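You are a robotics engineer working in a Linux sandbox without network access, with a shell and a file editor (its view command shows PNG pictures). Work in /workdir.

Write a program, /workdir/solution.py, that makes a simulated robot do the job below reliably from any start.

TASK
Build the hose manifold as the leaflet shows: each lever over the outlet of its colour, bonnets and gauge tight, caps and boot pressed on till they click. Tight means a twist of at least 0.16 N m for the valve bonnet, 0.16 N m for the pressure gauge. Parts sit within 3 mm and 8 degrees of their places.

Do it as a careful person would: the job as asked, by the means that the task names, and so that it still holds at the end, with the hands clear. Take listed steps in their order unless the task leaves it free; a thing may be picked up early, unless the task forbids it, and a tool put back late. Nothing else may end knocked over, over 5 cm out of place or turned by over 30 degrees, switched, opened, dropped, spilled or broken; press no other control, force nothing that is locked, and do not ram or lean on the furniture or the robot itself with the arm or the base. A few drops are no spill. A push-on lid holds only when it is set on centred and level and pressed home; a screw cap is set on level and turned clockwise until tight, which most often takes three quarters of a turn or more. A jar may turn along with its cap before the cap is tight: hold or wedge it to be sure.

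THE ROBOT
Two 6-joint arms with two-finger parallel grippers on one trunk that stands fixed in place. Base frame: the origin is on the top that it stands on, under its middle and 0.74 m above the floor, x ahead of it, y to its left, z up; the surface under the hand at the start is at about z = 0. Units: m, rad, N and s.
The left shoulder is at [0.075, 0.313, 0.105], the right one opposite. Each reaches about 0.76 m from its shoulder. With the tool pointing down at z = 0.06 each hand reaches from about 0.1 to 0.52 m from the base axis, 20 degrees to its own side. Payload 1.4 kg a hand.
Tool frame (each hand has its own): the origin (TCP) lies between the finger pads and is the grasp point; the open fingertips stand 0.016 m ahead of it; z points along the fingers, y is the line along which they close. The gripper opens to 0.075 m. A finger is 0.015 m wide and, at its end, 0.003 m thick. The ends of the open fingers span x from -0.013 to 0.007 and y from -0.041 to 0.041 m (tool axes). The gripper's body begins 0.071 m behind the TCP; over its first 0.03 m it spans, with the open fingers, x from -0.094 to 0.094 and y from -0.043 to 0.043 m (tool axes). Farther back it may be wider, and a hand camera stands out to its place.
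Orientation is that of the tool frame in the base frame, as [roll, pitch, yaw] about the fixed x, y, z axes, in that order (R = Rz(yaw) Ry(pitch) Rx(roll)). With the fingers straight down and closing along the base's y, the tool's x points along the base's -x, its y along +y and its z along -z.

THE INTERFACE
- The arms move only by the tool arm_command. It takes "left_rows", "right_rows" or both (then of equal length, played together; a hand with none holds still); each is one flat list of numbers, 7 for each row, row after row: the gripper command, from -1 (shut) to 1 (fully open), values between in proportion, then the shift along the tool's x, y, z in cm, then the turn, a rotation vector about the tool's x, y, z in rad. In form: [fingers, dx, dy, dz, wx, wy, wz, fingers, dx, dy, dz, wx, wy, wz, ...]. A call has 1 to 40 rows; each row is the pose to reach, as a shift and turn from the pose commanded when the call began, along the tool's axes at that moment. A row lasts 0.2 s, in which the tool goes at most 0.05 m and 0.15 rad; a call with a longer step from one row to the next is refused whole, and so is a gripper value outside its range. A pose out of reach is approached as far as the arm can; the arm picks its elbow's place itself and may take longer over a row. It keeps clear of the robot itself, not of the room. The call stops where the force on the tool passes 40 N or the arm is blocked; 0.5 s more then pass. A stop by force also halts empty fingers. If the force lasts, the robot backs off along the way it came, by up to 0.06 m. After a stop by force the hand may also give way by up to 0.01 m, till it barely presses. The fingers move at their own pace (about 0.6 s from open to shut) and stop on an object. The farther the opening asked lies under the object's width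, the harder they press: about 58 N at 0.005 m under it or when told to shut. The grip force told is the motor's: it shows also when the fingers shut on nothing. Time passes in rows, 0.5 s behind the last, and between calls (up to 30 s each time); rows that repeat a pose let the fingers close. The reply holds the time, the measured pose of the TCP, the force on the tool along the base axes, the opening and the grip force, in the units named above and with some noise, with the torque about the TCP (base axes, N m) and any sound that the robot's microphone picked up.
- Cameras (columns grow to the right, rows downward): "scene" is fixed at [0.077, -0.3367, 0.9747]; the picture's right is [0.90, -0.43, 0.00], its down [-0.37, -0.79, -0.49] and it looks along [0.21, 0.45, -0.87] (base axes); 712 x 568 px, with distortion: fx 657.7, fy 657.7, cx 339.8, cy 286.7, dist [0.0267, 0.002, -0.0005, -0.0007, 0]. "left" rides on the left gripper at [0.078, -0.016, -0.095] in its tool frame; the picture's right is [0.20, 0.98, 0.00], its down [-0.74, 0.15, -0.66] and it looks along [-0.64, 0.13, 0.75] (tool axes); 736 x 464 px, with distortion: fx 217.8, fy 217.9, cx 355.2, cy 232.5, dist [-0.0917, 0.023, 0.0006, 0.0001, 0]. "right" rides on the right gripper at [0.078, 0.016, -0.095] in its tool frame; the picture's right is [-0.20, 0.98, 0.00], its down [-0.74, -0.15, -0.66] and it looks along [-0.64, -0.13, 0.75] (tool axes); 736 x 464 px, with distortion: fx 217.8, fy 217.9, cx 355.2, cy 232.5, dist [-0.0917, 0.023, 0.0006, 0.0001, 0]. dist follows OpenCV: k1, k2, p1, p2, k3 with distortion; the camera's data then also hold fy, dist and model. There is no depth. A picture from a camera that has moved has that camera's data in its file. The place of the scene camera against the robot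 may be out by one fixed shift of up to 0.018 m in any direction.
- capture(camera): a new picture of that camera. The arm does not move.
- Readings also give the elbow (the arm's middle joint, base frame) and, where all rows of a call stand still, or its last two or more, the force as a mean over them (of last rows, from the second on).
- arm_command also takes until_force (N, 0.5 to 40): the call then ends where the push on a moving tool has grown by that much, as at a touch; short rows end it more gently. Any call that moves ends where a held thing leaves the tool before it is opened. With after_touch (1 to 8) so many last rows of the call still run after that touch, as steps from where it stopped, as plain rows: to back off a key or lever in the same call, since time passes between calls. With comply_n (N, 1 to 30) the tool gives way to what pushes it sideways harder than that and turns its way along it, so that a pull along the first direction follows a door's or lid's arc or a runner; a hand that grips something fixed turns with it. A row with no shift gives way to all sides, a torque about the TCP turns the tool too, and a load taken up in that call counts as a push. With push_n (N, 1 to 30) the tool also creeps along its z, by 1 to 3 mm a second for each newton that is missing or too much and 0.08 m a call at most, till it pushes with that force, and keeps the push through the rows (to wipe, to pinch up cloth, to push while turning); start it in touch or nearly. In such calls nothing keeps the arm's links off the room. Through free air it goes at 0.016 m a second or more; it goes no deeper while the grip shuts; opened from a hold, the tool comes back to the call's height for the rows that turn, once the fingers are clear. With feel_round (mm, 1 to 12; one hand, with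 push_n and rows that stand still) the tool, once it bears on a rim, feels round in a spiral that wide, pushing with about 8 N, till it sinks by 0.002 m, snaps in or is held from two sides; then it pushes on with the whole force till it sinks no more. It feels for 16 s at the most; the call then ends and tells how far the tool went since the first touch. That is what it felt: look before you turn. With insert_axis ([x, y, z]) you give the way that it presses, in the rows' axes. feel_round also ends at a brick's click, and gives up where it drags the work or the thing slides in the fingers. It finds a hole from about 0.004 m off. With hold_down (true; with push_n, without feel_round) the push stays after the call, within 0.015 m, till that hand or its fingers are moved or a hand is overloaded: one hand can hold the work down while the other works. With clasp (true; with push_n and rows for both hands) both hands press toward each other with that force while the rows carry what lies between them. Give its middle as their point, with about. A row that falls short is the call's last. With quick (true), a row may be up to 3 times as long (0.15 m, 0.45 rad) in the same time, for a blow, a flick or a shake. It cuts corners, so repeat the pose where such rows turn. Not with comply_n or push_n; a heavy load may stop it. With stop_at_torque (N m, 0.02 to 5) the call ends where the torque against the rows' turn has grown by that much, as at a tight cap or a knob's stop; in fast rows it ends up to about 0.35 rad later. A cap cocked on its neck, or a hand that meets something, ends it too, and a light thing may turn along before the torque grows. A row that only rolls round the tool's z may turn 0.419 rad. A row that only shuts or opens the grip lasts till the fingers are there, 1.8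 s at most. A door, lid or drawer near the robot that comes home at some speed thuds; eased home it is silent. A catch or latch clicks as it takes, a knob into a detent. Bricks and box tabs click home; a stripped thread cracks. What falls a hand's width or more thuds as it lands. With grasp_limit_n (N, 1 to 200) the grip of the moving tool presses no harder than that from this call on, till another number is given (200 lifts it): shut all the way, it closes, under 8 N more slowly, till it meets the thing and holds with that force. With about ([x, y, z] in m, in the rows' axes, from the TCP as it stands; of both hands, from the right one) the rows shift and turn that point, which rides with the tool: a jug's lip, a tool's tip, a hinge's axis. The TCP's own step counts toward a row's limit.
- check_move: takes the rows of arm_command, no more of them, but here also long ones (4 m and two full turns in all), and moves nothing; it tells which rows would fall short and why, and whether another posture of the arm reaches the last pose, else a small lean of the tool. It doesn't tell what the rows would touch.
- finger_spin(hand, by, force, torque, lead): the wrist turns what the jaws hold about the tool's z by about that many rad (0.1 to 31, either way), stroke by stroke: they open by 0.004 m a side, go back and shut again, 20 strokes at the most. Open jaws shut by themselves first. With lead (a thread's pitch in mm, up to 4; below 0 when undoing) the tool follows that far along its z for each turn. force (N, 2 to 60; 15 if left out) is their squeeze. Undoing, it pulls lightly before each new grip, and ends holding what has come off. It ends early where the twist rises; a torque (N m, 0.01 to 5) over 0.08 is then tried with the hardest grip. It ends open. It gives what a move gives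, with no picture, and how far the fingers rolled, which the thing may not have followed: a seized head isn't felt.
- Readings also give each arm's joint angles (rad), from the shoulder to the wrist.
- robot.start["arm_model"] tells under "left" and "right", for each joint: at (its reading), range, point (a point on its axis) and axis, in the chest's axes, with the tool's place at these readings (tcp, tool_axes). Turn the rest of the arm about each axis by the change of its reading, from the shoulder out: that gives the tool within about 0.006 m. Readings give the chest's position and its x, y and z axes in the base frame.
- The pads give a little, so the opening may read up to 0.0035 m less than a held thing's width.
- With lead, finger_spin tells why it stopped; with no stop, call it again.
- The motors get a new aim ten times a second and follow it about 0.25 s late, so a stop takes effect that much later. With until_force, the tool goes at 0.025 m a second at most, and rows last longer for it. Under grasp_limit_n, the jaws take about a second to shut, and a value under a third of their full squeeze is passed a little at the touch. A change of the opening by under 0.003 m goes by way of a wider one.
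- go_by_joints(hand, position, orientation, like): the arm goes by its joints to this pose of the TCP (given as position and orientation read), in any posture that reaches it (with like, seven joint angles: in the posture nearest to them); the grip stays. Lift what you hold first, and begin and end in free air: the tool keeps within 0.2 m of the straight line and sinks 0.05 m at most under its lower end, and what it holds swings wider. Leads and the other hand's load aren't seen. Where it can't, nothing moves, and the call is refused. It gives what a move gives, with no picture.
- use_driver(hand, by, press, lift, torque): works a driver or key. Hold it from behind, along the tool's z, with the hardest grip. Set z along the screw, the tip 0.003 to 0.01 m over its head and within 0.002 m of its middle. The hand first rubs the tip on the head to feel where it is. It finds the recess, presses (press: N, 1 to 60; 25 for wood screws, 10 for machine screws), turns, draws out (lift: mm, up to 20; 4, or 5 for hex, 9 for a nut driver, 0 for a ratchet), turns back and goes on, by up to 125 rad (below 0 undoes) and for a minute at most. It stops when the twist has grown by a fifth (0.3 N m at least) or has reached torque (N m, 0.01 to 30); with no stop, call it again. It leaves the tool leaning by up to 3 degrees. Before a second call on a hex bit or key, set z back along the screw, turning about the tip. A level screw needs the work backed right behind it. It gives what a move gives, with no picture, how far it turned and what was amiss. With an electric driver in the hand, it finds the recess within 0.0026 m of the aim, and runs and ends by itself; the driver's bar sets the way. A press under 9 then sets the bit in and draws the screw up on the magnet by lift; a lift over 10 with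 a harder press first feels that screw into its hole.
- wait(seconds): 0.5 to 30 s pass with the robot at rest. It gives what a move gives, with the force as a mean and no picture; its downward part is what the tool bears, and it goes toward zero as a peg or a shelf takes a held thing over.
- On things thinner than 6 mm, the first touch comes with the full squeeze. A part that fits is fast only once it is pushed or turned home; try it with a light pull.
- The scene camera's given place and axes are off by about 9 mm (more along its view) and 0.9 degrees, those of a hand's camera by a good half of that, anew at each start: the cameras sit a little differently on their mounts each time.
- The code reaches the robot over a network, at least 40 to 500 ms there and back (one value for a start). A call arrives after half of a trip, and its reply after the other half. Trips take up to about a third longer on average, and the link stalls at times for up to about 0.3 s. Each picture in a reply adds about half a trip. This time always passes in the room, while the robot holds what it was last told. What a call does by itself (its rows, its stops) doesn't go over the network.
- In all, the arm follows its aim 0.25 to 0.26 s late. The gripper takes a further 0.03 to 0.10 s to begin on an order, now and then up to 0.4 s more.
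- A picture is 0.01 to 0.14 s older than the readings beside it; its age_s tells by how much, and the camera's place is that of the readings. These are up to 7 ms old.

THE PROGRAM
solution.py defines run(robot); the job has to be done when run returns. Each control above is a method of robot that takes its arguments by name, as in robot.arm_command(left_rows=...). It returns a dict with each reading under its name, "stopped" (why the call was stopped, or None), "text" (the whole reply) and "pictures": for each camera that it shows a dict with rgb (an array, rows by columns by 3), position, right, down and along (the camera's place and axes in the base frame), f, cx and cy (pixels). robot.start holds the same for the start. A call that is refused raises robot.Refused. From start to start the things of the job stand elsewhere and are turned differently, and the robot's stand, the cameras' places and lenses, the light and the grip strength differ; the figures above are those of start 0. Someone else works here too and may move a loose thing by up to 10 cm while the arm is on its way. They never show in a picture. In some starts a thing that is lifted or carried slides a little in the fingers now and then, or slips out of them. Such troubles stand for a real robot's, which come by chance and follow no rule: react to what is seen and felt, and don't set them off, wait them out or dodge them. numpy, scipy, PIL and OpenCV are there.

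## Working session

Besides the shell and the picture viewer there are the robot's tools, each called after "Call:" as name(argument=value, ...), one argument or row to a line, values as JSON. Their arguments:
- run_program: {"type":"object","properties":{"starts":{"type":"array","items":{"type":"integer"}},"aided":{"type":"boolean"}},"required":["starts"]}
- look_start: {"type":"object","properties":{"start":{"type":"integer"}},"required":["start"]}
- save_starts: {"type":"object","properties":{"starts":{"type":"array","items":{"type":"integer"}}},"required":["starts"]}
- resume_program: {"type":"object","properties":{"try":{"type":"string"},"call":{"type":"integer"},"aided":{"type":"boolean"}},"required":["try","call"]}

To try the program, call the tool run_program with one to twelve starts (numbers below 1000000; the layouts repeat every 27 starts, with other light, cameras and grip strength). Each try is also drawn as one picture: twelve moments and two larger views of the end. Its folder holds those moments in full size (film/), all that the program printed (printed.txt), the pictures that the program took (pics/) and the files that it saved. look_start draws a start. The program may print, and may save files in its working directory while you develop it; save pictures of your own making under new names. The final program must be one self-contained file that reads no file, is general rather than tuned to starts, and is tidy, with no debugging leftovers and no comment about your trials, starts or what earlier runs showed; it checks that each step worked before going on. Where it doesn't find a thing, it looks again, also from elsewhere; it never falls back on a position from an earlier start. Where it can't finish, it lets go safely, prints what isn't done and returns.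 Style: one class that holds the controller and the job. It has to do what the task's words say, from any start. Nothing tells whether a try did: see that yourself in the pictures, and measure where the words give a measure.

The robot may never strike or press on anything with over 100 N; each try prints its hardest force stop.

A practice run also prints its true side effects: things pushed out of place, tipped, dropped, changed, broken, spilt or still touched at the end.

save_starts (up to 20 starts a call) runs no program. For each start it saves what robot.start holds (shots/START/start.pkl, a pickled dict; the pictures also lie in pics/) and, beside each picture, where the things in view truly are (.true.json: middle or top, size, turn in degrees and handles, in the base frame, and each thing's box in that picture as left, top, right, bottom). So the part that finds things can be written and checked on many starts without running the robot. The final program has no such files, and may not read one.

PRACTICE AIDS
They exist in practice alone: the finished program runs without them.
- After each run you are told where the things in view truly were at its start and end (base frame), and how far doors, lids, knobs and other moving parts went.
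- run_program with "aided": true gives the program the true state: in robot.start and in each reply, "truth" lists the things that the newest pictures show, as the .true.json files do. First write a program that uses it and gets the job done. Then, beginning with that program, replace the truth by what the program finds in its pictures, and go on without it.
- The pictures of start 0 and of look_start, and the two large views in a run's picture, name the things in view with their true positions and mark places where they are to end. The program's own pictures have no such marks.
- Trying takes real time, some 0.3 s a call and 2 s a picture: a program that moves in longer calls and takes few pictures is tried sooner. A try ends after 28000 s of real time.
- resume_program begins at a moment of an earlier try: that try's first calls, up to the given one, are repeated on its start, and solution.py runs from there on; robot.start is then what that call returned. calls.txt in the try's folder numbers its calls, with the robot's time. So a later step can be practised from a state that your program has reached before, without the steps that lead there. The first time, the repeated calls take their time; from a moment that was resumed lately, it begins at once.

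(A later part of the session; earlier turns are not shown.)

```bash
cd /workdir; sed -n 420,905p src/e_job.py
```

```text
        if self.find_below(arm, thing, way[0], 0.04):
            start = moved(way[0], thing.middle - planned + 0.004 * way[0][:3, 2] * [1, 1, 0] - self.dip_drift(arm, 0.008))
            self.glide(arm, start, opening=0, rest=2)
            self.steer(arm, start[:3, 3], 0.002, height_tolerance=0.003, tries=3)
            self.touch_down(arm)
            self.say("   on top", self.tip(arm)[:3, 3] - thing.middle * [1, 1, 0]) #D
            self.truth(thing.kind.split()[-1]) #D
            top, count = self.tip(arm), round(norm(shift) / 0.004)
            path = self.joint_path(arm, [moved(top, shift * (i + 1) / count) for i in range(count)])
            self.follow(arm, [q - 10 * self.jacobian(arm, q)[2] / STIFFNESS for q in [arm.q] * 2 + path])
            self.say("   dragged to", (self.tip(arm) - top)[:3, 3], self.reply[arm.name + "_wrist_force"]) #D
            if self.tip_height(arm) > 0.5 * main_solid(thing.kind).high - 0.002:
                self.things = without(self.things, thing)
                self.enter_thing(thing.kind, moved(thing.frame, (self.tip(arm) - top)[:3, 3] * [1, 1, 0]), 10)
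            self.rest(arm)
            self.glide(arm, moved(self.tip(arm), UP * 0.05))
        return True

    def pick(self, grasp):
        """Picks a thing up; False if it isn't where it was."""
        arm, thing, part = grasp.arm, grasp.thing, PARTS[grasp.thing.kind]
        self.say("pick", thing.kind, arm.name, thing.middle, "yaw %.0f tilt %.0f skew %.0f" % tuple(np.degrees([wrap(grasp.yaw - bearing(thing.middle - arm.base)), grasp.tilt, grasp.skew])), "room %.0f" % (1000 * grasp.room), "direct" if grasp.heading is not None else "relay") #D
        self.tried.append(grasp)
        for _ in range(2):
            planned = thing.frame
            if not self.find_below(arm, thing, self.grasp_poses(grasp, planned)[0], grasp.opening):
                return False
            frame = thing.frame
            if "lever" in thing.kind:
                grasp.yaw += wrap(bearing(frame[:3, 0]) - bearing(planned[:3, 0]))
            hand = self.grasp_poses(grasp, frame)[0]
            if self.room_for(arm, hand, grasp.opening, self.obstacles(arm, thing.middle, but=thing)) < min(0.001, grasp.room / 4):
                self.say("   no room") #D
                return False
            if not self.glide(arm, moved(hand, UP * 0.016), rest=2):
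                return False
            if self.sees(self.look(arm), thing):
                break
            self.say("   look2 failed") #D
        sighting = thing.sightings[-1] #D
        self.say("   look2", (self.resting_frame(sighting) - frame)[:3, 3], "%.2f" % sighting.score, "depth z %.1f" % (1000 * sighting.frame[2, 3])) #D
        hand, in_hand = self.grasp_poses(grasp, self.close_frame(thing, 0.0, 0.0035))
        if part.grip:
            self.steer(arm, hand[:3, 3], 0.001, height_tolerance=0.0012)
        for _ in range(0 if part.grip else 2):
            self.steer(arm, hand[:3, 3] - self.dip_drift(arm, 0.007), 0.001, height_tolerance=0.002)
            self.touch_down(arm)
            if self.tip_height(arm) > 0.007 + 0.002 * len(self.tried):  # on something other than the table
                self.say("   not the table", self.tip(arm)[:3, 3]) #D
                return False
            arm.touches.append(Record(q=arm.q, slope=None))
            hand, in_hand = self.grasp_poses(grasp, self.close_frame(thing, self.tip_height(arm), 0.001))
            self.say("   TOUCH %s %.1f" % (arm.name, 1000 * self.tip_height(arm)), "r %.2f" % norm((hand[:3, 3] - arm.base)[:2]), (hand - self.tip(arm))[:3, 3]) #D
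            if norm((hand - self.tip(arm))[:2, 3]) < 0.003:
                break
        in_hand = inv(self.tip(arm)) @ hand @ in_hand
        in_hand[1, 3] -= carry(in_hand, (grasp.along, 0, part.grip))[1]
        self.grip(arm, thing.kind, in_hand, grasp.along)
        self.things = [other for other in self.things if norm(other.middle - thing.middle) > 0.02
                       and (other.kind != thing.kind or self.wanted(thing.kind) > 1)]
        self.tried.clear()
        self.glide(arm, moved(self.tip(arm), UP * 0.03), rest=2)
        self.see_held(self.look(arm), depth=0.0015 if part.grip else 0.0004)
        return True

    def close_frame(self, thing, table, doubt):
        """Where a thing rests by its last sighting, on a table at about that height. The flatter the camera looks at
        it, the more its size in the picture counts instead."""
        sighting = thing.sightings[-1]
        middle = carry(sighting.frame, middle_of(thing.kind))
        steepness = (sighting.view.pose[2, 3] - middle[2]) / sighting.distance
        by_size = np.clip(middle[2] - thing.middle[2], -0.008, 0.008)
        return self.resting_frame(sighting, table + (by_size - table) / (1 + (0.0025 * steepness / doubt) ** 2))

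    def sees(self, view, thing):
        return any(shown is thing for shown in self.update_map(view, thing.middle))

    def grip(self, arm, kind, in_hand, along=0.0):
        width = HANDLE_WIDTH if along else PARTS[kind].width
        self.rest(arm, 0)
        self.say("   width", arm.width, in_hand[:3, 3]) #D
        if not -0.001 < arm.width - width < 0.002:
            self.rest(arm, self.opening_for(kind))
            raise Trouble(f"the fingers did not get hold of the {kind}")
        arm.held = Record(kind=kind, frame=in_hand, width=arm.width, along=along, lay=self.tip(arm) @ in_hand)

    def let_go(self, arm, opening):
        arm.held = None
        self.rest(arm, opening)

    def turn_over(self, arm):
        """Stands the held lever on its handle's end and lets it tip onto its other side, toward the hand."""
        kind, lane = arm.held.kind, [(x, 0, 0.07 * (x < -0.04)) for x in np.arange(-0.25, 0.12, 0.02)]

        def merit(flat):
            obstacles = self.obstacles(arm, flat[:3, 3], reach=0.3)
            room = self.room_for(arm, flat @ TOPPLING @ inv(arm.held.frame), self.opening_for(kind), obstacles)
            return min(room, 0.2 * clearance(obstacles, carry(flat, lane)).min())

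        flat = max((upright(arm.base + polar(heading, reach), heading)
                    for heading in rad(np.arange(-60, 46, 3)) for reach in (0.35, 0.38, 0.41, 0.44)), key=merit)
        self.say("turn over", flat[:3, 3], "%.1f" % (1000 * merit(flat))) #D
        if merit(flat) < 0.003:
            raise Trouble(f"there is no room to turn the {kind} over")
        self.glide(arm, moved(self.tip(arm), UP * 0.19))
        self.put_down(arm, flat, TOPPLING)
        self.unsteady.add(kind)

    def put_down(self, arm, frame=None, lean=np.eye(4)):
        """Puts the held thing down so that it comes to rest at frame; lean is its pose from there as it is let go."""
        kind, frame = arm.held.kind, self.free_place(arm) if frame is None else frame
        stance = frame @ lean
        self.say("put down", kind, frame[:3, 3], "%.0f" % np.degrees(wrap(bearing(frame[:3, 0]) - bearing(self.left.base - frame[:3, 3]))), frame[:3, 2]) #D
        self.fly(arm, moved(stance, UP * 0.03) @ inv(arm.held.frame))
        self.see_held(self.look(arm))
        self.glide(arm, moved(stance, UP * 0.008) @ inv(arm.held.frame), 0.008)
        self.touch_down(arm)
        self.truth(kind.split()[-1]) #D
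        self.enter_thing(kind, moved(frame, (self.tip(arm) @ arm.held.frame - stance)[:3, 3] * [1, 1, 0]), 10)
        self.let_go(arm, self.opening_for(kind))
        self.glide(arm, moved(self.tip(arm), UP * 0.05))

    # ---------------------------------------------------------------- mounting

    def see_held(self, view, depth=0.0, blockers=()):
        """Fits the held thing anew. Its distance from the camera shows badly, so unless it has slid down in the
        fingers, that changes only by about depth."""
        held, tip = view.arm.held, self.tip(view.arm)
        frame, solids, heading = tip @ held.frame, shape_of(held.kind), 0.03 * ("lever" in held.kind)
        ray = unit(frame[:3, 3] - view.pose[:3, 3])
        across = unit(np.cross(ray, UP))
        near, score = fit(view, solids, frame, [0.001, 0.001, depth, 0.02, 0.02, heading], 4, blockers,
                          axes=np.c_[across, np.cross(ray, across), ray])
        if score < 0.6:
            slid, better = fit(view, solids, frame, [0.0007, 0.0007, 0.006, 0.1, 0.1, heading], 16, blockers,
                               pivot=(held.along, 0, PARTS[held.kind].grip))
            if better > score + 0.15:
                near, score = slid, better
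                self.say("    SLID") #D
        self.say("    held %.2f" % score, (inv(tip) @ near)[:3, 3], "axis", near[:2, 2]) #D
        self.show(view, solids, near, blockers) #D
        if score > 0.4:
            held.frame = inv(tip) @ near

    def see_station(self, view, station, blockers, search=5):
        frame, score = fit(view, station.solids, station.frame, [0.002, 0.002, 0, 0, 0, 0], search, blockers)
        self.show(view, station.solids, frame, blockers) #D
        self.say("    station %.2f" % score, (frame - station.frame)[:3, 3]) #D
        if score > 0.35:
            station.frame = frame

    def aim_at(self, station, search=5):
        """Looks at the held thing and at its place."""
        arm, view = self.left, self.look(self.left)
        self.see_held(view, blockers=placed(station.solids, station.frame))
        self.see_station(view, station, placed(SHAPES[arm.held.kind], self.tip(arm) @ arm.held.frame), search)

    def held_foot(self):
        return carry(self.tip(self.left), self.left.held.frame[:3, 3])

    def lower_to(self, station, height, heading):
        self.glide(self.left, self.holding(self.left.held.frame, station.frame[:3, 3] + UP * height, heading), 0.005)

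    def lifts_off(self, height):
        """Lifts the held part's foot to about this height; False if something holds it down."""
        arm = self.left
        self.dip(arm, self.held_foot()[2] - height)
        if self.held_foot()[2] > height - 0.0035 or self.fast:
            return not self.fast
        rise = -self.dip(arm, self.held_foot()[2] - height - 0.007)
        self.say("    pull %.1f" % (1000 * rise), self.reply["left_wrist_force"]) #D
        self.rest(arm)
        return rise > 0.003

    def thread_catches(self, station, heading):
        """Gives the held part a first twist, and tries with a pull whether its thread has caught."""
        arm, foot, hand = self.left, self.held_foot(), self.tip(self.left)
        self.follow(arm, self.joint_path(arm, [upright(foot - UP * 0.003, -angle) @ pose(-foot) @ hand
                                               for angle in np.linspace(0, FIRST_TWIST, 7)[1:]]))
        self.say("    twisted", self.held_foot() - foot, self.reply["left_wrist_force"]) #D
        height = PARTS[arm.held.kind].edges[-1] + 0.006
        if not self.lifts_off(height):
            return True
        self.lower_to(station, height, heading)
        return False

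    def slide_held(self, rise):
        """Moves the estimate of the held part along the camera's line of sight, so that it comes higher by rise."""
        arm, tip = self.left, self.tip(self.left)
        ray = self.held_foot() - (tip @ arm.mount)[:3, 3]
        arm.held.frame = inv(tip) @ moved(tip @ arm.held.frame, ray / ray[2] * rise)

    def pass_edge(self, station, edge, heading):
        """Works the held part's foot down past an edge, peck by peck, till it is through or its thread has caught.

        Where the part first stops on the edge, that tells how far from the camera it truly is."""
        arm, part = self.left, PARTS[self.left.held.kind]
        ahead, threaded = polar(bearing(-self.tip(arm)[:3, 0])), part.turns and edge == part.edges[-1]
        stop, slid = None, 0.0
        for attempt, (along, across) in enumerate(SEARCH):
            if self.held_foot()[2] < edge + 0.003:
                self.lifts_off(edge + 0.006)
            if self.fast:
                return
            if attempt and edge == part.edges[0] and (attempt == 1 or stop > edge):
                rise = np.clip(edge - 0.0006 - stop, max(-0.003, -0.007 - slid), 0.003)
                self.slide_held(rise)
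                slid += rise
            if attempt in (0, 1, 5):
                self.aim_at(station)
            goal = station.frame[:3, 3] + UP * edge + (along * ahead + across * np.cross(UP, ahead)) * MM
            self.steer(arm, goal - self.dip_drift(arm, 0.004), 0.0004, arm.held.frame[:3, 3])
            self.dip(arm, self.held_foot()[2] - edge + 0.01, rows=4)
            stop = self.held_foot()[2]
            self.say("   peck %s %.0f" % (arm.held.kind, edge * 1000), attempt, (along, across), self.held_foot() - station.frame[:3, 3] - UP * edge, "lag", (arm.aim - arm.q)[1:2]) #D
            if not self.fast and norm((self.held_foot() - goal)[:2]) > 0.006:
                continue
            if threaded and stop < edge + 0.004 and self.thread_catches(station, heading):
                return
            if self.fast or not threaded and stop < edge - min(0.005, 0.6 * (edge - part.home)):
                return
        self.slide_held(-slid)
        raise Trouble(f"the {arm.held.kind} would not go on")

    def bring(self, station, heading):
        """Brings the held part over its station."""
        arm, top = self.left, top_of(station.solids)
        self.fly(arm, self.holding(arm.held.frame, station.frame[:3, 3] + UP * (top + 0.014), heading))
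        self.aim_at(station, search=8)
        if (self.tip(arm) @ arm.held.frame)[2, 2] < np.cos(rad(2.5)):
            self.lower_to(station, top + 0.009, heading)
        self.steer(arm, station.frame[:3, 3] + UP * (top + 0.007), 0.001, arm.held.frame[:3, 3], 0.002)

    def set_on(self, station, heading):
        """Works the held part down onto its station."""
        part = PARTS[self.left.held.kind]
        for edge in part.edges:
            if self.held_foot()[2] > edge + 0.014:
                self.lower_to(station, edge + 0.005, heading)
            if self.held_foot()[2] > edge - 0.006:
                self.pass_edge(station, edge, heading)
        low = max(part.home, 0.08 - part.grip) + 0.002 * part.turns
        for _ in range(3):
            if self.held_foot()[2] > low + 0.004:
                self.lower_to(station, low, heading)
                self.say("    lowered", self.held_foot() - station.frame[:3, 3]) #D

    def screw(self, station, kind, free_turns):
        """Turns the part on a station clockwise, stroke by stroke, till it is tight; briskly for its free turns."""
        arm, part, opening = self.left, PARTS[kind], self.opening_for(kind) - 0.006
        obstacles, height = self.obstacles_round(station), self.held_foot()[2]
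        sink = (height - part.home) / (2 * np.pi * part.turns)
        outward, turned, enough = bearing(station.frame[:3, 3] - arm.base), 0.0, 0.55
        self.let_go(arm, opening)

        def hand(angle, tilt):
            above = max(height - sink * turned, part.home) + part.grip
            return hand_pose(station.frame[:3, 3] + UP * above, outward + angle, tilt)

        def angle_now():
            return wrap(bearing(-self.tip(arm)[:3, 0]) - outward)

        def strokes(first, last, step):
            return self.joint_path(arm, [hand(a, tilt) for a in np.linspace(first, last, int(abs(last - first) / step) + 2)[1:]])

        def stroke_end(side, tilt):
            blocked = (a for a in rad(np.arange(20, 61, 5)) if self.room_for(arm, hand(side * a, tilt), opening, obstacles, 0.004) < 0.006)
            return side * (next(blocked, rad(65)) - rad(5))

        tilt = max(rad([12, 17, 22, 27, 32]), key=lambda t: stroke_end(1, t) - stroke_end(-1, t) - t)
        most, least = stroke_end(1, tilt), stroke_end(-1, tilt)
        self.say("screw", kind, np.degrees(tilt), np.degrees(most), np.degrees(least)) #D
        self.glide(arm, hand(angle_now(), tilt), rest=0)
        while turned < 2 * np.pi * (part.turns + 1.5):
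            self.follow(arm, strokes(angle_now(), most, 0.125), opening, rest=1)
            self.steer(arm, hand(most, tilt)[:3, 3], 0.002, height_tolerance=0.002, tries=2)
            self.rest(arm, 0)
            if abs(arm.width - part.width) > 0.004:
                raise Trouble(f"the fingers lost the {kind}")
            start = angle_now()
            step = 0.12 if turned + start - least < 2 * np.pi * free_turns else 0.07
            if not self.follow(arm, strokes(start, least, step), rest=0, stop_at_torque=0.25) or self.twist() > 0.3:
                stop = angle_now()
                for extra in rad(np.arange(2, 13, 2)):
                    self.follow(arm, self.joint_path(arm, [hand(stop - extra, tilt)]))
                    self.say("    more %.2f" % self.twist(), "%.1f" % np.degrees(stop - angle_now())) #D
                    if self.twist() > enough:
                        self.say("   tight after %.2f turns" % ((turned + start - angle_now()) / 2 / np.pi)) #D
                        self.fast = True
                        return self.rest(arm)
                if self.twist() > 0.3:  # the fingers slip before the twist is that high
                    enough = max(enough - 0.08, 0.33)
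            turned += max(start - angle_now(), 0.2)
            self.say("   stroke %.2f" % (turned / 2 / np.pi), "%.2f" % self.twist(), self.tip(arm)[:3, 3] - hand(least, tilt)[:3, 3]) #D
            self.rest(arm, opening)
        raise Trouble(f"the {kind} does not tighten")

    def twist(self):
        return self.reply["left_torque"][2]

    def click_home(self, kind):
        point = carry(self.left.held.frame, (0, 0, PARTS[kind].grip))
        for force in (8, 13, 18, 23, 28):
            if not self.fast:
                self.press(self.left, force, point)
        if not self.fast:
            raise Trouble(f"the {kind} did not click")

    def square_plug(self, valve, heading):
        """Turns a plug till its flats lie along heading, as the width of a grip on them tells."""
        arm, place = self.left, valve.frame[:3, 3] + UP * 0.101
        tilt = next((t for t in rad(np.arange(8, 40, 3)) if all(self.joints_for(
            arm, hand_pose(place + UP * 0.01, heading + np.pi + a, t)) is not None for a in (-0.25, 0.25))), rad(40))
        way = -np.sign(wrap(heading - bearing(arm.base - place))) or 1

        def hand(angle, above=0.0):
            return hand_pose(valve.frame[:3, 3] + UP * (0.101 + above), heading + np.pi + angle, tilt)

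        self.fly(arm, hand(0, 0.035), 0.03)
        self.see_station(self.look(arm), valve, (), 8)
        self.glide(arm, hand(0), 0.01)
        for _ in range(10):
            self.steer(arm, hand(0)[:3, 3], 0.001, tries=4)
            self.rest(arm, 0)
            self.say("   flats", arm.width) #D
            self.truth("plug") #D
            if arm.width < 0.0074:
                self.rest(arm, 0.03)
                return
            self.glide(arm, hand(way * rad(26)))
            self.rest(arm, 0.03)
            self.glide(arm, hand(0), rest=2)
        raise Trouble("a plug would not turn")

    def swing_lever(self, valve, angle):
        """Pushes a lever, which points off its outlet by angle, round with the shut fingertips."""
        arm, outlet, side = self.left, bearing(-self.body[:3, 0]), np.sign(angle)

        def hand(angle, gap=0.0, height=0.093):
            place = carry(upright(valve.frame[:3, 3], outlet + angle), (0.056, side * (0.0173 + gap), height))
            return hand_pose(place, bearing(place - arm.base), rad(12))

        self.say("   swing %.1f" % np.degrees(angle)) #D
        self.fly(arm, hand(angle, 0.007, 0.13), 0)
        self.glide(arm, hand(angle, 0.007), 0.01)
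        self.follow(arm, self.joint_path(arm, [hand(a) for a in np.linspace(angle, side * 0.03, int(abs(angle) / 0.07) + 3)]))
        self.steer(arm, hand(0)[:3, 3], 0.001, height_tolerance=0.003, tries=3)
        self.glide(arm, hand(0, 0.006, 0.1), 0.005)
        self.glide(arm, hand(0, 0.006, 0.13))
        valve.heading = outlet

    def fit_on(self, view, station, kind):
        """How clearly a picture shows a part on a station, and where."""
        solids, home, fixed, found = shape_of(kind), PARTS[kind].home, self.fixtures(), []
        self.see_station(view, station, placed(solids, upright(station.frame[:3, 3] + UP * home, station.heading)))
        own = placed(station.solids, station.frame)
        turns = rad(np.arange(-32, 33, 8)) if kind in station.done else [0]
        for height, aside in product(np.arange(home, top_of(station.solids) + 0.003, 0.009), turns):
            frame, edges = fit(view, solids, upright(station.frame[:3, 3] + UP * height, station.heading + aside),
                               [0.0004, 0.0004, 0.004, 0, 0, 0.1 * ("lever" in kind)], 6, own)
            colour = colour_match(view, solids, frame, own + fixed[:1])[0]
            found.append((edges + 0.3 * colour - 2 * abs(frame[2, 3] - home), frame))
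        score, frame = max(found, key=lambda f: f[0])
        self.show(view, solids, frame, own) #D
        self.say("  CHECK", kind, "%.2f" % score, frame[:3, 3] - station.frame[:3, 3] - UP * home, "heading %.1f" % np.degrees(wrap(bearing(frame[:3, 0]) - station.heading)), "fast" * self.fast, " ".join("%.2f" % f[0] for f in found)) #D
        return score, frame

    def seen_on(self, station, kind):
        """Where a part stands on a station; None if it isn't there, seen from three sides."""
        arm, foot = self.left, station.frame[:3, 3]
        for aside in rad([0, 35, -35]):
            if aside or norm(self.tip(arm)[:2, 3] - foot[:2]) > 0.03 or self.tip(arm)[2, 3] < 0.11:
                self.fly(arm, hand_pose(foot + UP * TRAVEL_HEIGHT, bearing(foot - arm.base) + aside, rad(10)), WIDEST)
            score, frame = self.fit_on(self.look(arm), station, kind)
            self.truth(kind.split()[-1]) #D
            if score > 0.6:
                return frame
        return None

    def take_again(self, station, kind, frame):
        """Grips a part that stands on its station but isn't home; returns which way it points."""
        arm, part, foot = self.left, PARTS[kind], frame[:3, 3]
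        for tilt in rad(np.arange(11, 33, 3)):
            in_hand = inv(hand_pose(UP * max(part.grip, 0.003), np.pi, tilt))
            heading, room = self.mounting_heading(kind, in_hand, station)
            if room > (AMPLE_ROOM if tilt < rad(28) else LEAST_ROOM):
                hand = self.holding(in_hand, foot, heading)
                self.fly(arm, moved(hand, UP * 0.04), self.opening_for(kind))
                self.glide(arm, hand, 0.01)
                self.steer(arm, hand[:3, 3], 0.001)
                self.grip(arm, kind, in_hand)
                self.see_held(self.look(arm), 0.0015, placed(station.solids, station.frame))
                return heading
        raise Trouble(f"the {kind} is out of reach")

    # ---------------------------------------------------------------- the job

    def mount(self, kind, station, frame):
        """Puts a part in its place. If it already stands on its station, frame tells where."""
        arm, part = self.left, PARTS[kind]
        if frame is None:
            self.fast = False
            if "lever" in kind:
                station.heading = self.lever_heading(kind, station)
                self.square_plug(station, station.heading)
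            heading = self.fetch(kind, station)
            self.bring(station, heading)
        else:
            heading = self.take_again(station, kind, frame)
        self.set_on(station, heading)
        if part.turns:
            self.screw(station, kind, part.turns - 0.5 if frame is None else 0)
        if part.clicks:
            self.click_home(kind)
        self.let_go(arm, self.opening_for(kind))
        self.glide(arm, moved(self.tip(arm), UP * 0.045), 0.01)

    def free_hands(self):
        """Lifts the hands clear after a mishap, and puts down what they hold."""
        for arm in self.arms:
            try:
                if not arm.held and arm.opening == 0:
                    self.rest(arm, min(arm.width + 0.02, WIDEST))
                self.rise(arm)
                if arm.held:
                    self.put_down(arm)
            except (Trouble, self.robot.Refused) as trouble:
                print(f"{arm.name} hand: {trouble}")
                self.say("TROUBLE freeing", trouble) #D

    def install(self, kind, station):
        """Mounts a part, again and again till it is seen to sit right. A lever that is on already is only set right."""
        part, frame, outlet, self.station = PARTS[kind], None, bearing(-self.body[:3, 0]), station
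        station.solids = [s for s in station.solids if s.round or kind not in station.done]
        for _ in range(7):
            try:
                if "lever" in kind and frame is not None and frame[2, 3] < part.home + part.proud:
                    self.swing_lever(station, wrap(bearing(frame[:3, 0]) - outlet))
                elif kind not in station.done:
                    self.mount(kind, station, frame)
            except (Trouble, self.robot.Refused) as trouble:
                print(f"{kind}: {trouble}")
                self.say("TROUBLE", trouble) #D
                self.free_hands()
                if self.left.held or self.right.held:
                    break
            frame = self.seen_on(station, kind)
            if frame is None or frame[2, 3] > part.home + part.proud or ((part.turns or part.clicks) and not self.fast):
                continue
            if "lever" not in kind or abs(wrap(bearing(frame[:3, 0]) - outlet)) < rad(3):
                station.solids = station.solids + placed(shape_of(kind), upright(UP * part.home, np.pi))
                station.done.append(kind)
                return
        raise DeadEnd(f"the {kind} could not be mounted")

    def steps(self):
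        """The leaflet's steps in their order, the farthest valve first. The levers come up once more at the end,
        since a hand may have brushed them."""
        valves = sorted(self.valves, key=lambda valve: -norm(valve.frame[:3, 3] - self.left.base))
        levers = [(valve.name + " lever", valve) for valve in valves]
        return [*product(("plug", "ring", "bonnet"), valves), ("gauge", self.port), ("boot", self.port),
                *product(["collar"], valves), *levers, *product(["cap"], valves), *levers]

    def build(self):
        """Does the job, or as much of it as can be done in order, and leaves the hands clear."""
        steps = None
        try:
            self.survey()
            steps = self.steps()
            while steps:
                self.install(*steps[0])
                steps.pop(0)
            print("The manifold is built.")
        except (Trouble, DeadEnd, self.robot.Refused) as trouble:
            left = "all of the job" if steps is None else ", ".join(dict.fromkeys(f"{kind} ({at.name})" for kind, at in steps))
            print(f"Stopped, as {trouble}. Not done: {left}.")
            self.free_hands()
        for arm in self.arms:
            try:
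                self.park(arm)
            except (Trouble, self.robot.Refused) as trouble:
                print(f"{arm.name} hand: {trouble}")


def run(robot):
    ManifoldBuilder(robot).build()
```

```bash
cd /workdir; cat src/a_head.py; cat src/c_motion.py
```

```text
"""Builds the hose manifold with two soft arms and their hand cameras."""
import re
from itertools import combinations, permutations, product
from types import SimpleNamespace as Record

import cv2
import numpy as np
from scipy.optimize import least_squares
from scipy.spatial.transform import Rotation

inv, norm, rad = np.linalg.inv, np.linalg.norm, np.radians
MM = 0.001


def turn(vector):
    return cv2.Rodrigues(np.asarray(vector, float))[0]


def turn_of(matrix):
    return Rotation.from_matrix(matrix).as_rotvec()


def pose(position=(0, 0, 0), axes=np.eye(3)):
    result = np.eye(4)
    result[:3, :3], result[:3, 3] = axes, position
    return result


def nudge(six):
    return pose(six[:3], turn(six[3:6]))


def upright(position, yaw=0.0):
    return pose(position, turn([0, 0, yaw]))


def hand_pose(position, yaw, tilt, roll=0.0):
    """Fingers down and leaning toward yaw by tilt; without roll they close along a level line."""
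    return pose(position, turn([0, 0, yaw]) @ turn([0, np.pi - tilt, 0]) @ turn([0, 0, -roll]))


def moved(frame, shift):
    return pose(frame[:3, 3] + shift, frame[:3, :3])


def carry(frame, points):
    return np.asarray(points, float) @ frame[:3, :3].T + frame[:3, 3]


def unit(vectors):
    return vectors / np.maximum(norm(vectors, axis=-1, keepdims=True), 1e-12)


def wrap(angle, period=2 * np.pi):
    return (angle + period / 2) % period - period / 2


def bearing(vector):
    return np.arctan2(vector[1], vector[0])


def polar(angle, length=1.0):
    return length * np.array([np.cos(angle), np.sin(angle), 0.0])


def tightness(room):
    """What it costs, against degrees of an awkward grasp, if the hand has only so much room."""
    return 2000 * max(0.012 - room, 0) + 8000 * max(0.004 - room, 0)


def without(items, item):
    return [other for other in items if other is not item]


UP = np.array([0.0, 0.0, 1.0])
TIP = pose((-0.002, 0, 0.016))  # the middle of the fingertips, in the tool frame
JOINTS = [0, 1, 3, 4, 5, 6]
STIFFNESS = np.array([80, 80, 80, 10, 10, 10.0])
FRICTION = np.array([8, 7.5, 19, 11, 11, 13]) * 1e-3  # rad by which a joint trails its command
LOAD_FRICTION = np.array([0, 1.4, 0, 0, 0, 0]) * 1e-3  # and by how much more for each N m that it bears
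ELBOW_STRAIGHT, LEAST_ELBOW = 0.24, 0.33
# How far an arm may be off: joint offsets, camera shift and turn, sag per N m, and its base's shift and lean.
ERROR_SIZES = np.r_[10, 30, 30, 50, 50, 50, [5] * 3, [10] * 3, [3] * 6, 15, 3, 5, 6, 15] * 1e-3
ERRORS = len(ERROR_SIZES)
# Corners of a finger in mm from the middle of the fingertips; y counts outward from its pad.
FINGER = np.array([(9, 0, 0), (-7, 0, 0), (9, 3, 0), (-7, 3, 0), (0, 30, -56), (9, 0, -81), (0, 20, -81),
                   (-92, 0, -81), (-92, 10, -81)])
OPEN_TIPS = np.array([(9.3, -39.5, 0), (9.3, 39.5, 0)]) * MM
WIDEST = 0.075
HANDLE_WIDTH = 0.0193  # of a lever
TRAVEL_HEIGHT = 0.145  # above everything on the table
SWING_REACH = 0.2, 0.44  # clear of the arm's own base, and short of the leaflet
FIRST_TWIST = rad(35)  # after which a thread holds against a pull
RELAY_COST = 30  # of putting a part down and taking it anew, against degrees of an awkward grasp
AMPLE_ROOM, LEAST_ROOM = 0.008, 0.004  # for the hand as it mounts a part
PITCH = 0.095  # from valve to valve
PORT = np.array([0.083, 0, 0])  # from the middle valve


def part(width, grip, mass, home, edges, turns=0, clicks=False, tilt=10, proud=6):
    return Record(width=width * MM, grip=grip * MM, mass=mass, home=home * MM, edges=np.array(edges) * MM,
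                  turns=turns, clicks=clicks, tilt=tilt, proud=proud * MM)


# What the jaws read as they hold it; height of the fingertips over its foot (0: they feel for the table); mass;
# height of its foot when it is home; heights at which its foot must pass an edge on the way there.
PARTS = {
    "plug": part(13.4, 62, 0.32, 16, [72]),
    "ring": part(30.6, 0, 0.02, 64, [111, 90], proud=10),  # the bonnet pushes it home
    "bonnet": part(51.1, 10, 0.28, 62.5, [93, 72], turns=3),
    "gauge": part(43, 23, 0.16, 70.5, [79.4], turns=4, tilt=25),
    "boot": part(53.9, 9, 0.02, 90.5, [106], clicks=True),
    "collar": part(25.5, 0, 0.01, 84, [111], proud=4),
    "cap": part(18, 0, 0.0, 111.5, [120], clicks=True),
    **{colour + " lever": part(22.1, 0, 0.11, 93, [120, 111]) for colour in ("green", "yellow", "blue")},
}
# Where to try a part that meets an edge: mm ahead and to the left.
SEARCH = [(0, 0), (0, 0), (1, 0), (-1, 0), (2, 0), (-2, 0), (0.5, 0.8), (0.5, -0.8), (-1, 0.8), (-1, -0.8), (3, 0), (-3, 0)]
# Places to look from: heading, reach, height, tilt, roll (degrees and m).
LOOKOUTS = {
    "right": [(30, 0.3, 0.16, 10, 0), (45, 0.42, 0.165, 17, 0), (66, 0.31, 0.15, 6, -75), (60, 0.22, 0.145, 2, 0),
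              (40, 0.3, 0.15, 6, 75), (20, 0.36, 0.24, 28, 0), (12, 0.43, 0.16, 17, 0), (5, 0.3, 0.15, 6, 75),
              (25, 0.33, 0.145, 6, -70), (-12, 0.36, 0.15, 12, 0), (-15, 0.22, 0.145, 2, 0), (15, 0.18, 0.14, 2, 0)],
    "left": [(-45, 0.22, 0.145, 2, 0), (-35, 0.3, 0.15, 6, 75), (-30, 0.42, 0.165, 17, 0), (-15, 0.3, 0.15, 6, -75),
             (-8, 0.33, 0.24, 28, 0), (2, 0.42, 0.165, 17, 0), (15, 0.3, 0.15, 6, 75), (30, 0.42, 0.165, 17, 75),
             (35, 0.44, 0.16, 20, 0), (18, 0.42, 0.165, 17, -75), (45, 0.54, 0.165, 33, -75), (45, 0.3, 0.15, 6, -75),
             (45, 0.19, 0.145, 2, -75), (15, 0.18, 0.14, 2, 0), (45, 0.33, 0.24, 28, 0), (65, 0.42, 0.165, 17, 0),
             (75, 0.2, 0.145, 2, 0)],
}


class Trouble(Exception):
    """A step did not work."""


class DeadEnd(Exception):
    """A step can't be done."""


class ManifoldBuilder:
    def __init__(self, robot):
        self.robot, self.reply = robot, robot.start
        self.left, self.right = self.arms = [self.make_arm(name) for name in ("left", "right")]
        self.shots, self.marks, self.things = [], [], []  # pictures, all things ever seen, and those that lie about
        self.body, self.valves, self.port, self.leaflet = None, [], None, []
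        self.tried = []  # grasps that were tried since the last one that worked
        self.unsteady = {"gauge", "plug"}  # what may have fallen over
        self.inverted = set()  # levers that lie upside down
        self.station = None  # the one in work
        self.fast = False  # whether the part in work has clicked home or has been screwed tight

    # ---------------------------------------------------------------- the arms

    def make_arm(self, name):
        start = self.robot.start
        model, chest = start["arm_model"][name], np.array(start["chest position"])
        tcp = pose(model["tcp"] + chest, Rotation.from_matrix(np.transpose(model["tool_axes"])).as_matrix())
        arm = Record(name=name, side=1 if name == "left" else -1, tip=tcp @ TIP, opening=WIDEST,
                     zero=np.array(model["at"])[JOINTS], limits=np.array(model["range"])[JOINTS].T,
                     points=np.array(model["point"])[JOINTS] + chest, axes=unit(np.array(model["axis"])[JOINTS]),
                     errors=np.zeros(ERRORS), grey=None, width=start[name + "_width"], held=None, parked=False,
                     in_step=False, touches=[])
        arm.base = arm.points[0] * [1, 1, 0]
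        arm.mount = inv(read_pose(start, name)) @ camera_pose(start["pictures"][name])
        arm.q = arm.aim = arm.zero
        return arm

    def forward(self, arm, q):
        """The fingertips' pose, and a point and the axis of each joint."""
        rotation, shift, points, axes = np.eye(3), np.zeros(3), [], []
        for point, axis, angle in zip(arm.points, arm.axes, q - arm.zero):
            points.append(rotation @ point + shift)
            axes.append(rotation @ axis)
            rotation = rotation @ turn(axis * angle)
            shift = points[-1] - rotation @ point
        return pose(shift, rotation) @ arm.tip, np.array(points), np.array(axes)

    def jacobian(self, arm, q, point=None):
        tip, points, axes = self.forward(arm, q)
        return np.vstack([np.cross(axes, (tip[:3, 3] if point is None else point) - points).T, axes.T])

    def inverse(self, arm, goal, q=None, margin=0.0):
        """Joint angles for a pose of the fingertips, or None if it is out of reach."""
        if q is None:
            q = np.array([bearing(goal[:3, 3] - arm.base) * arm.axes[0, 2], 0.4, 1.4, 1.2, np.pi / 2, 0])
        weights = np.array([1, 1, 1, 0.2, 0.2, 0.2])
        for _ in range(25):
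            tip, points, axes = self.forward(arm, q)
            error = np.r_[goal[:3, 3] - tip[:3, 3], cv2.Rodrigues(goal[:3, :3] @ tip[:3, :3].T)[0].ravel()] * weights
            if norm(error) < 2e-5:
                return q
            jacobian = np.vstack([np.cross(axes, tip[:3, 3] - points).T, axes.T]) * weights[:, None]
            step = jacobian.T @ np.linalg.solve(jacobian @ jacobian.T + 1e-6 * np.eye(6), error)
            q = np.clip(q + step * min(1, 0.5 / abs(step).max()), arm.limits[0] + margin, arm.limits[1] - margin)
        return None

    def weight_torque(self, arm, q):
        tip, points, axes = self.forward(arm, q)
        masses = [(1.5, (points[1] + points[2]) / 2, 2), (1.0, (points[2] + points[3]) / 2, 3),
                  (0.45, points[4], 4), (0.4, points[5], 5), (0.7, carry(tip, [0, 0, -0.106]), 6)]
        return sum(mass * (np.cross(centre - points, -9.81 * UP) * axes).sum(1) * (np.arange(6) < joints)
                   for mass, centre, joints in masses)

    def bend(self, arm, q, errors):
        """By how much the joints truly lie off their readings."""
        return errors[:6] + errors[12:18] * self.weight_torque(arm, q)

    def footing(self, arm, errors):
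        return pose(arm.base) @ nudge(np.r_[errors[18:], 0]) @ pose(-arm.base)

    def tip(self, arm, q=None, errors=None):
        """Where the fingertips truly are."""
        q, errors = arm.q if q is None else q, arm.errors if errors is None else errors
        return self.footing(arm, errors) @ self.forward(arm, q + self.bend(arm, q, errors))[0]

    def tip_height(self, arm, q=None, errors=None):
        """The height of the fingertips' lowest corner."""
        return carry(self.tip(arm, q, errors), FINGER[:2] * MM)[:, 2].min()

    def joints_for(self, arm, goal, q=None, margin=0.03):
        """The joint readings at which the fingertips truly are at goal, or None."""
        q = self.inverse(arm, inv(self.footing(arm, arm.errors)) @ goal, q)
        if q is None:
            return None
        q = q - self.bend(arm, q - arm.errors[:6], arm.errors)
        inside = (q > arm.limits[0] + margin).all() and (q < arm.limits[1] - margin).all()
        return q if inside and q[2] > LEAST_ELBOW + margin else None

    def nearest_joints(self, arm, goal, q):
        """Joint angles that bring the fingertips to a place, turned as nearly like goal as they can be."""
        def miss(q):
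            tip = self.tip(arm, q)
            return np.r_[(goal - tip)[:3, 3], 0.02 * turn_of(goal[:3, :3] @ tip[:3, :3].T)]

        low, high = arm.limits + [[0.02], [-0.02]]
        low[2] = LEAST_ELBOW
        best = least_squares(miss, np.clip(q, low, high), bounds=(low, high))
        if norm(best.fun[:3]) > 0.015:
            raise Trouble("a place is out of reach")
        return best.x

    def blend(self, arm, tip, q, doubt):
        """The joint angles that best agree with a read pose and with the angles q, which may be off by doubt."""
        here, noise = self.forward(arm, q)[0], np.repeat([0.0001, 0.0006], 3)
        error = np.r_[(tip - here)[:3, 3], turn_of(tip[:3, :3] @ here[:3, :3].T)] / noise
        jacobian = self.jacobian(arm, q) / noise[:, None]
        return q + np.linalg.solve(jacobian.T @ jacobian + np.eye(6) / doubt ** 2, jacobian.T @ error)

    def note(self, arm, reply):
        self.reply = reply
        [self.say("   >>", l[:200]) for l in reply["text"].split("\n") if not l.startswith(("time", "left", "right", "chest", "taken", "stops so", "head pan"))] #D
        arm.q = self.blend(arm, read_pose(reply, arm.name), np.array(reply[arm.name + "_joint angles"])[JOINTS], 0.0008)
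        arm.width = reply[arm.name + "_width"]
        sounds = [word for word in re.findall("[a-z]+", reply["text"]) if word in ("snap", "pop")]
        if sounds:
            self.fast = sounds[-1] == "snap"

    def take_command(self, arm, q):
        """Makes the commanded pose known exactly."""
        tcp = self.forward(arm, q)[0] @ inv(TIP)
        reply = self.robot.go_by_joints(hand=arm.name, position=tcp[:3, 3].tolist(),
                                        orientation=Rotation.from_matrix(tcp[:3, :3]).as_euler("xyz").tolist())
        arm.aim, arm.in_step = q, True
        self.note(arm, reply)

    def rows_for(self, arm, path):
        origin, numbers = inv(self.forward(arm, arm.aim)[0] @ inv(TIP)), []
        for q in path:
            step = origin @ self.forward(arm, q)[0] @ inv(TIP)
            numbers += [np.clip(2 * arm.opening / WIDEST - 1, -1, 1), *step[:3, 3] * 100, *turn_of(step[:3, :3])]
        return {arm.name + "_rows": [float(x) for x in numbers]}

    def short_steps(self, arm, first, last):
        """Joint angles from first to last, in steps that a row can make."""
        step = inv(self.forward(arm, first)[0] @ inv(TIP)) @ self.forward(arm, last)[0] @ inv(TIP)
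        count = int(max(norm(step[:3, 3]) / 0.045, norm(turn_of(step[:3, :3])) / 0.138)) + 1
        between = np.linspace(first, last, count + 1)
        return [last] if count == 1 else [q for ends in zip(between, between[1:]) for q in self.short_steps(arm, *ends)]

    def drive(self, arm, path, opening=None, **options):
        """Commands the joint angles in path; False if the arm is stopped."""
        if opening is not None:
            arm.opening = opening
        path = [arm.aim, *np.clip(path, *(arm.limits + [[0.003], [-0.003]]))]
        rows = [q for ends in zip(path, path[1:]) for q in self.short_steps(arm, *ends)]
        for first in range(0, len(rows), 40):
            q = rows[first:first + 40][-1]
            before = arm.q #D
            reply = self.robot.arm_command(**self.rows_for(arm, rows[first:first + 40]), **options)
            arm.aim = arm.q if reply["stopped"] else q
            self.note(arm, reply)
            self.robot.lags.append((arm.side, arm.held and arm.held.kind, before, q, arm.q, rows[-4:], self.weight_torque(arm, arm.q), self.jacobian(arm, arm.q)[2])) #D
            if reply["stopped"] or "out of reach" in reply["text"]:
                arm.aim, arm.in_step = arm.q, False
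            if arm.held and ("left the tool" in reply["text"] or arm.width < arm.held.width - 0.005):
                kind, arm.held = arm.held.kind, None
                self.unsteady.add(kind)
                raise Trouble(f"the {kind} slipped out of the fingers")
            if arm.aim is not q:
                return False
        return True

    def lead_for(self, arm, change, q=None):
        """How far the command must be ahead for the joints to move by change against friction and the held load."""
        q = arm.q if q is None else q
        friction = FRICTION + LOAD_FRICTION * abs(self.weight_torque(arm, q))
        load = PARTS[arm.held.kind].mass * 9.81 * self.jacobian(arm, q)[2] / STIFFNESS if arm.held else 0
        return load + np.clip(change / 0.002, -1, 1) * friction

    def follow(self, arm, path, opening=None, rest=1, **options):
        """Moves the joints along path, allowing for their friction."""
        before = [arm.q, *path]
        aims = [q + self.lead_for(arm, q - before[max(i - 1, 0)], q) for i, q in enumerate(path)]
        return self.drive(arm, aims + aims[-1:] * rest, opening, **options)

    def joint_path(self, arm, poses):
        """Joint angles for poses. Where one is out of reach, the hand leans outward till it isn't."""
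        path = [arm.q]
        for goal in poses:
            across = polar(bearing(goal[:3, 3] - arm.base) - np.pi / 2)
            leans = (pose(goal[:3, 3], turn(across * rad(lean)) @ goal[:3, :3]) for lean in range(0, 40, 2))
            solutions = (self.joints_for(arm, leaned, path[-1], margin=0.01) for leaned in leans)
            q = next((q for q in solutions if q is not None), None)
            path.append(self.nearest_joints(arm, goal, path[-1]) if q is None else q)
        return path[1:]

    def glide(self, arm, goal, step=0.015, **options):
        """Moves the fingertips in a straight line."""
        start = self.tip(arm)
        shift, twist = goal[:3, 3] - start[:3, 3], turn_of(goal[:3, :3] @ start[:3, :3].T)
        count = int(max(norm(shift) / step, norm(twist) / 0.1)) + 1
        poses = [pose(start[:3, 3] + shift * share, turn(twist * share) @ start[:3, :3])
                 for share in np.arange(1, count + 1) / count]
        return self.follow(arm, self.joint_path(arm, poses), **options)

    def swing(self, arm, start, goal):
        """Poses from start to goal that go round the arm's base."""
        first, last = (bearing(end[:3, 3] - arm.base) for end in (start, goal))
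        one, other = inv(upright(arm.base, first)) @ start, inv(upright(arm.base, last)) @ goal
        rolls = [wrap(bearing(end[:3, 1]) - np.pi / 2) for end in (one, other)]
        levels = [turn([0, 0, -roll]) @ end[:3, :3] for roll, end in zip(rolls, (one, other))]
        twist = turn_of(levels[1] @ levels[0].T)
        count = int(max((abs(last - first) * 0.5 + norm(other[:3, 3] - one[:3, 3])) / 0.035,
                        (abs(last - first) + abs(rolls[1] - rolls[0]) + norm(twist)) / 0.13)) + 1
        return [upright(arm.base, first + (last - first) * share) @ pose(
            one[:3, 3] + (other[:3, 3] - one[:3, 3]) * share,
            turn([0, 0, rolls[0] + (rolls[1] - rolls[0]) * share]) @ turn(twist * share) @ levels[0])
            for share in np.arange(1, count + 1) / count]

    def route(self, arm, goal):
        """Joint angles that go up, round the arm's base over everything, and down to goal."""
        stops = []
        for end in (self.tip(arm), goal):
            hanging = max(end[2, 3] - palm_height(end), PARTS[arm.held.kind].grip if arm.held else 0)
            outward, reach = unit(end[:3, 3] * [1, 1, 0] - arm.base), norm((end[:3, 3] - arm.base)[:2])
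            low, high = (moved(end, UP * max(TRAVEL_HEIGHT + more - end[2, 3], 0)) for more in (0, hanging))
            stops.append([end, low if reach < SWING_REACH[0] else high,
                          moved(high, outward * (np.clip(reach, *SWING_REACH) - reach))])
        nearby = norm((stops[0][0] - goal)[:2, 3]) < 0.06
        stops = stops[0][:3 - nearby] + stops[1][:3 - nearby][::-1]
        return self.joint_path(arm, [p for leg in zip(stops, stops[1:]) for p in self.swing(arm, *leg)])

    def rise(self, arm):
        self.glide(arm, moved(self.tip(arm), UP * max(TRAVEL_HEIGHT - self.tip(arm)[2, 3], 0)), 0.01)

    def fly(self, arm, goal, opening=None):
        if arm.parked:
            self.park(without(self.arms, arm)[0])
        arm.parked = False
        if not arm.in_step:
            self.rise(arm)
            self.take_command(arm, arm.q)
        if not self.follow(arm, self.route(arm, goal), opening, rest=2):
            raise Trouble("the arm was stopped on its way")

    def park(self, arm):
        if not arm.parked:
            heading = arm.side * rad(40)
            self.fly(arm, hand_pose(arm.base + polar(heading, 0.27) + UP * 0.17, heading, rad(14)))
            arm.parked = True

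    def steer(self, arm, goal, tolerance, point=(0, 0, 0), height_tolerance=0.0015, tries=7):
        """Brings a point of the hand to goal with three joints, while friction holds the others still.

        Two wrist joints move it over the table, the shoulder moves it up and down. A joint sticks
        on a short step, so it is tapped along by pulses."""
        extra = np.zeros(6)
        for attempt in range(tries + 1):
            here = carry(self.tip(arm), point)
            miss = goal - here
            if attempt == tries or (norm(miss[:2]) < tolerance and abs(miss[2]) < height_tolerance):
                self.say("      steer", attempt, miss) #D
                return
            jacobian, change = self.jacobian(arm, arm.q + arm.errors[:6], here)[:3], np.zeros(6)
            change[[1, 3, 4]] = np.linalg.lstsq(jacobian[:, [1, 3, 4]], miss, rcond=0.03)[0]
            if abs(change[1] * jacobian[2, 1]) < 0.8 * height_tolerance:
                change[[1, 3, 4]] = 0, *np.linalg.lstsq(jacobian[:2, 3:5], miss[:2], rcond=0.03)[0]
            change[3:5] *= abs(change[3:5]) * norm(jacobian[:2, 3:5], axis=0) > 0.6 * tolerance
            start, way, short = arm.q, np.sign(change), (abs(change) < 0.009) & (STIFFNESS < 20)
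            extra *= extra * way > 0
            step = start + 0.9 * change + self.lead_for(arm, way) + extra
            self.drive(arm, [step + short * (1.3 * change + 0.7 * FRICTION * way),
                             np.where(short, start + change + self.lead_for(arm, 0 * way), step)])
            extra += way * 0.004 * ((arm.q - start) * way < 0.4 * abs(change))

    def dip(self, arm, depth, rows=2):
        """Lowers (or lifts) the hand by the shoulder alone, which hardly moves it sideways; returns how far it sank."""
        height, change = self.tip(arm)[2, 3], np.zeros(6)
        change[1] = -depth / self.jacobian(arm, arm.q)[2, 1]
        lead = self.lead_for(arm, np.sign(change))
        self.drive(arm, [arm.q + lead + change * (row + 1) / rows for row in range(rows)])
        return height - self.tip(arm)[2, 3]

    def dip_drift(self, arm, depth):
        """Where the hand gets to by such a dip."""
        way = self.jacobian(arm, arm.q)[:3, 1]
        return -way / way[2] * depth

    def touch_down(self, arm):
        """Lowers the hand till it bears on something."""
        step = 0.02 * abs(self.jacobian(arm, arm.q)[2, 1])
        for _ in range(6):
            sunk = self.dip(arm, step, rows=3)
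            self.say("      touch", step, sunk, self.tip(arm)[:3, 3]) #D
            if sunk < 0.4 * step:
                return self.rest(arm)
        raise Trouble("the hand found nothing to bear on")

    def press(self, arm, force, point=(0, 0, 0)):
        """Presses straight down with a point of the hand for a moment."""
        start, load = arm.q, self.lead_for(arm, np.zeros(6))
        twist = self.jacobian(arm, start, carry(self.tip(arm), point))[2] * -force / STIFFNESS
        lead = self.lead_for(arm, np.clip(twist / 20, -0.001, 0.001))
        self.drive(arm, [start + lead + twist * share for share in (0.2, 0.4, 0.6, 0.8, 1, 1)])
        self.say("   press", force, self.tip(arm)[:3, 3], self.reply[arm.name + "_wrist_force"]) #D
        self.drive(arm, [start + load] * 2)

    def rest(self, arm, opening=None):
        """Takes all strain off the arm where it stands, and sets the jaws."""
        self.drive(arm, [arm.q + self.lead_for(arm, np.zeros(6))] * (1 if opening is None else 4), opening)
```

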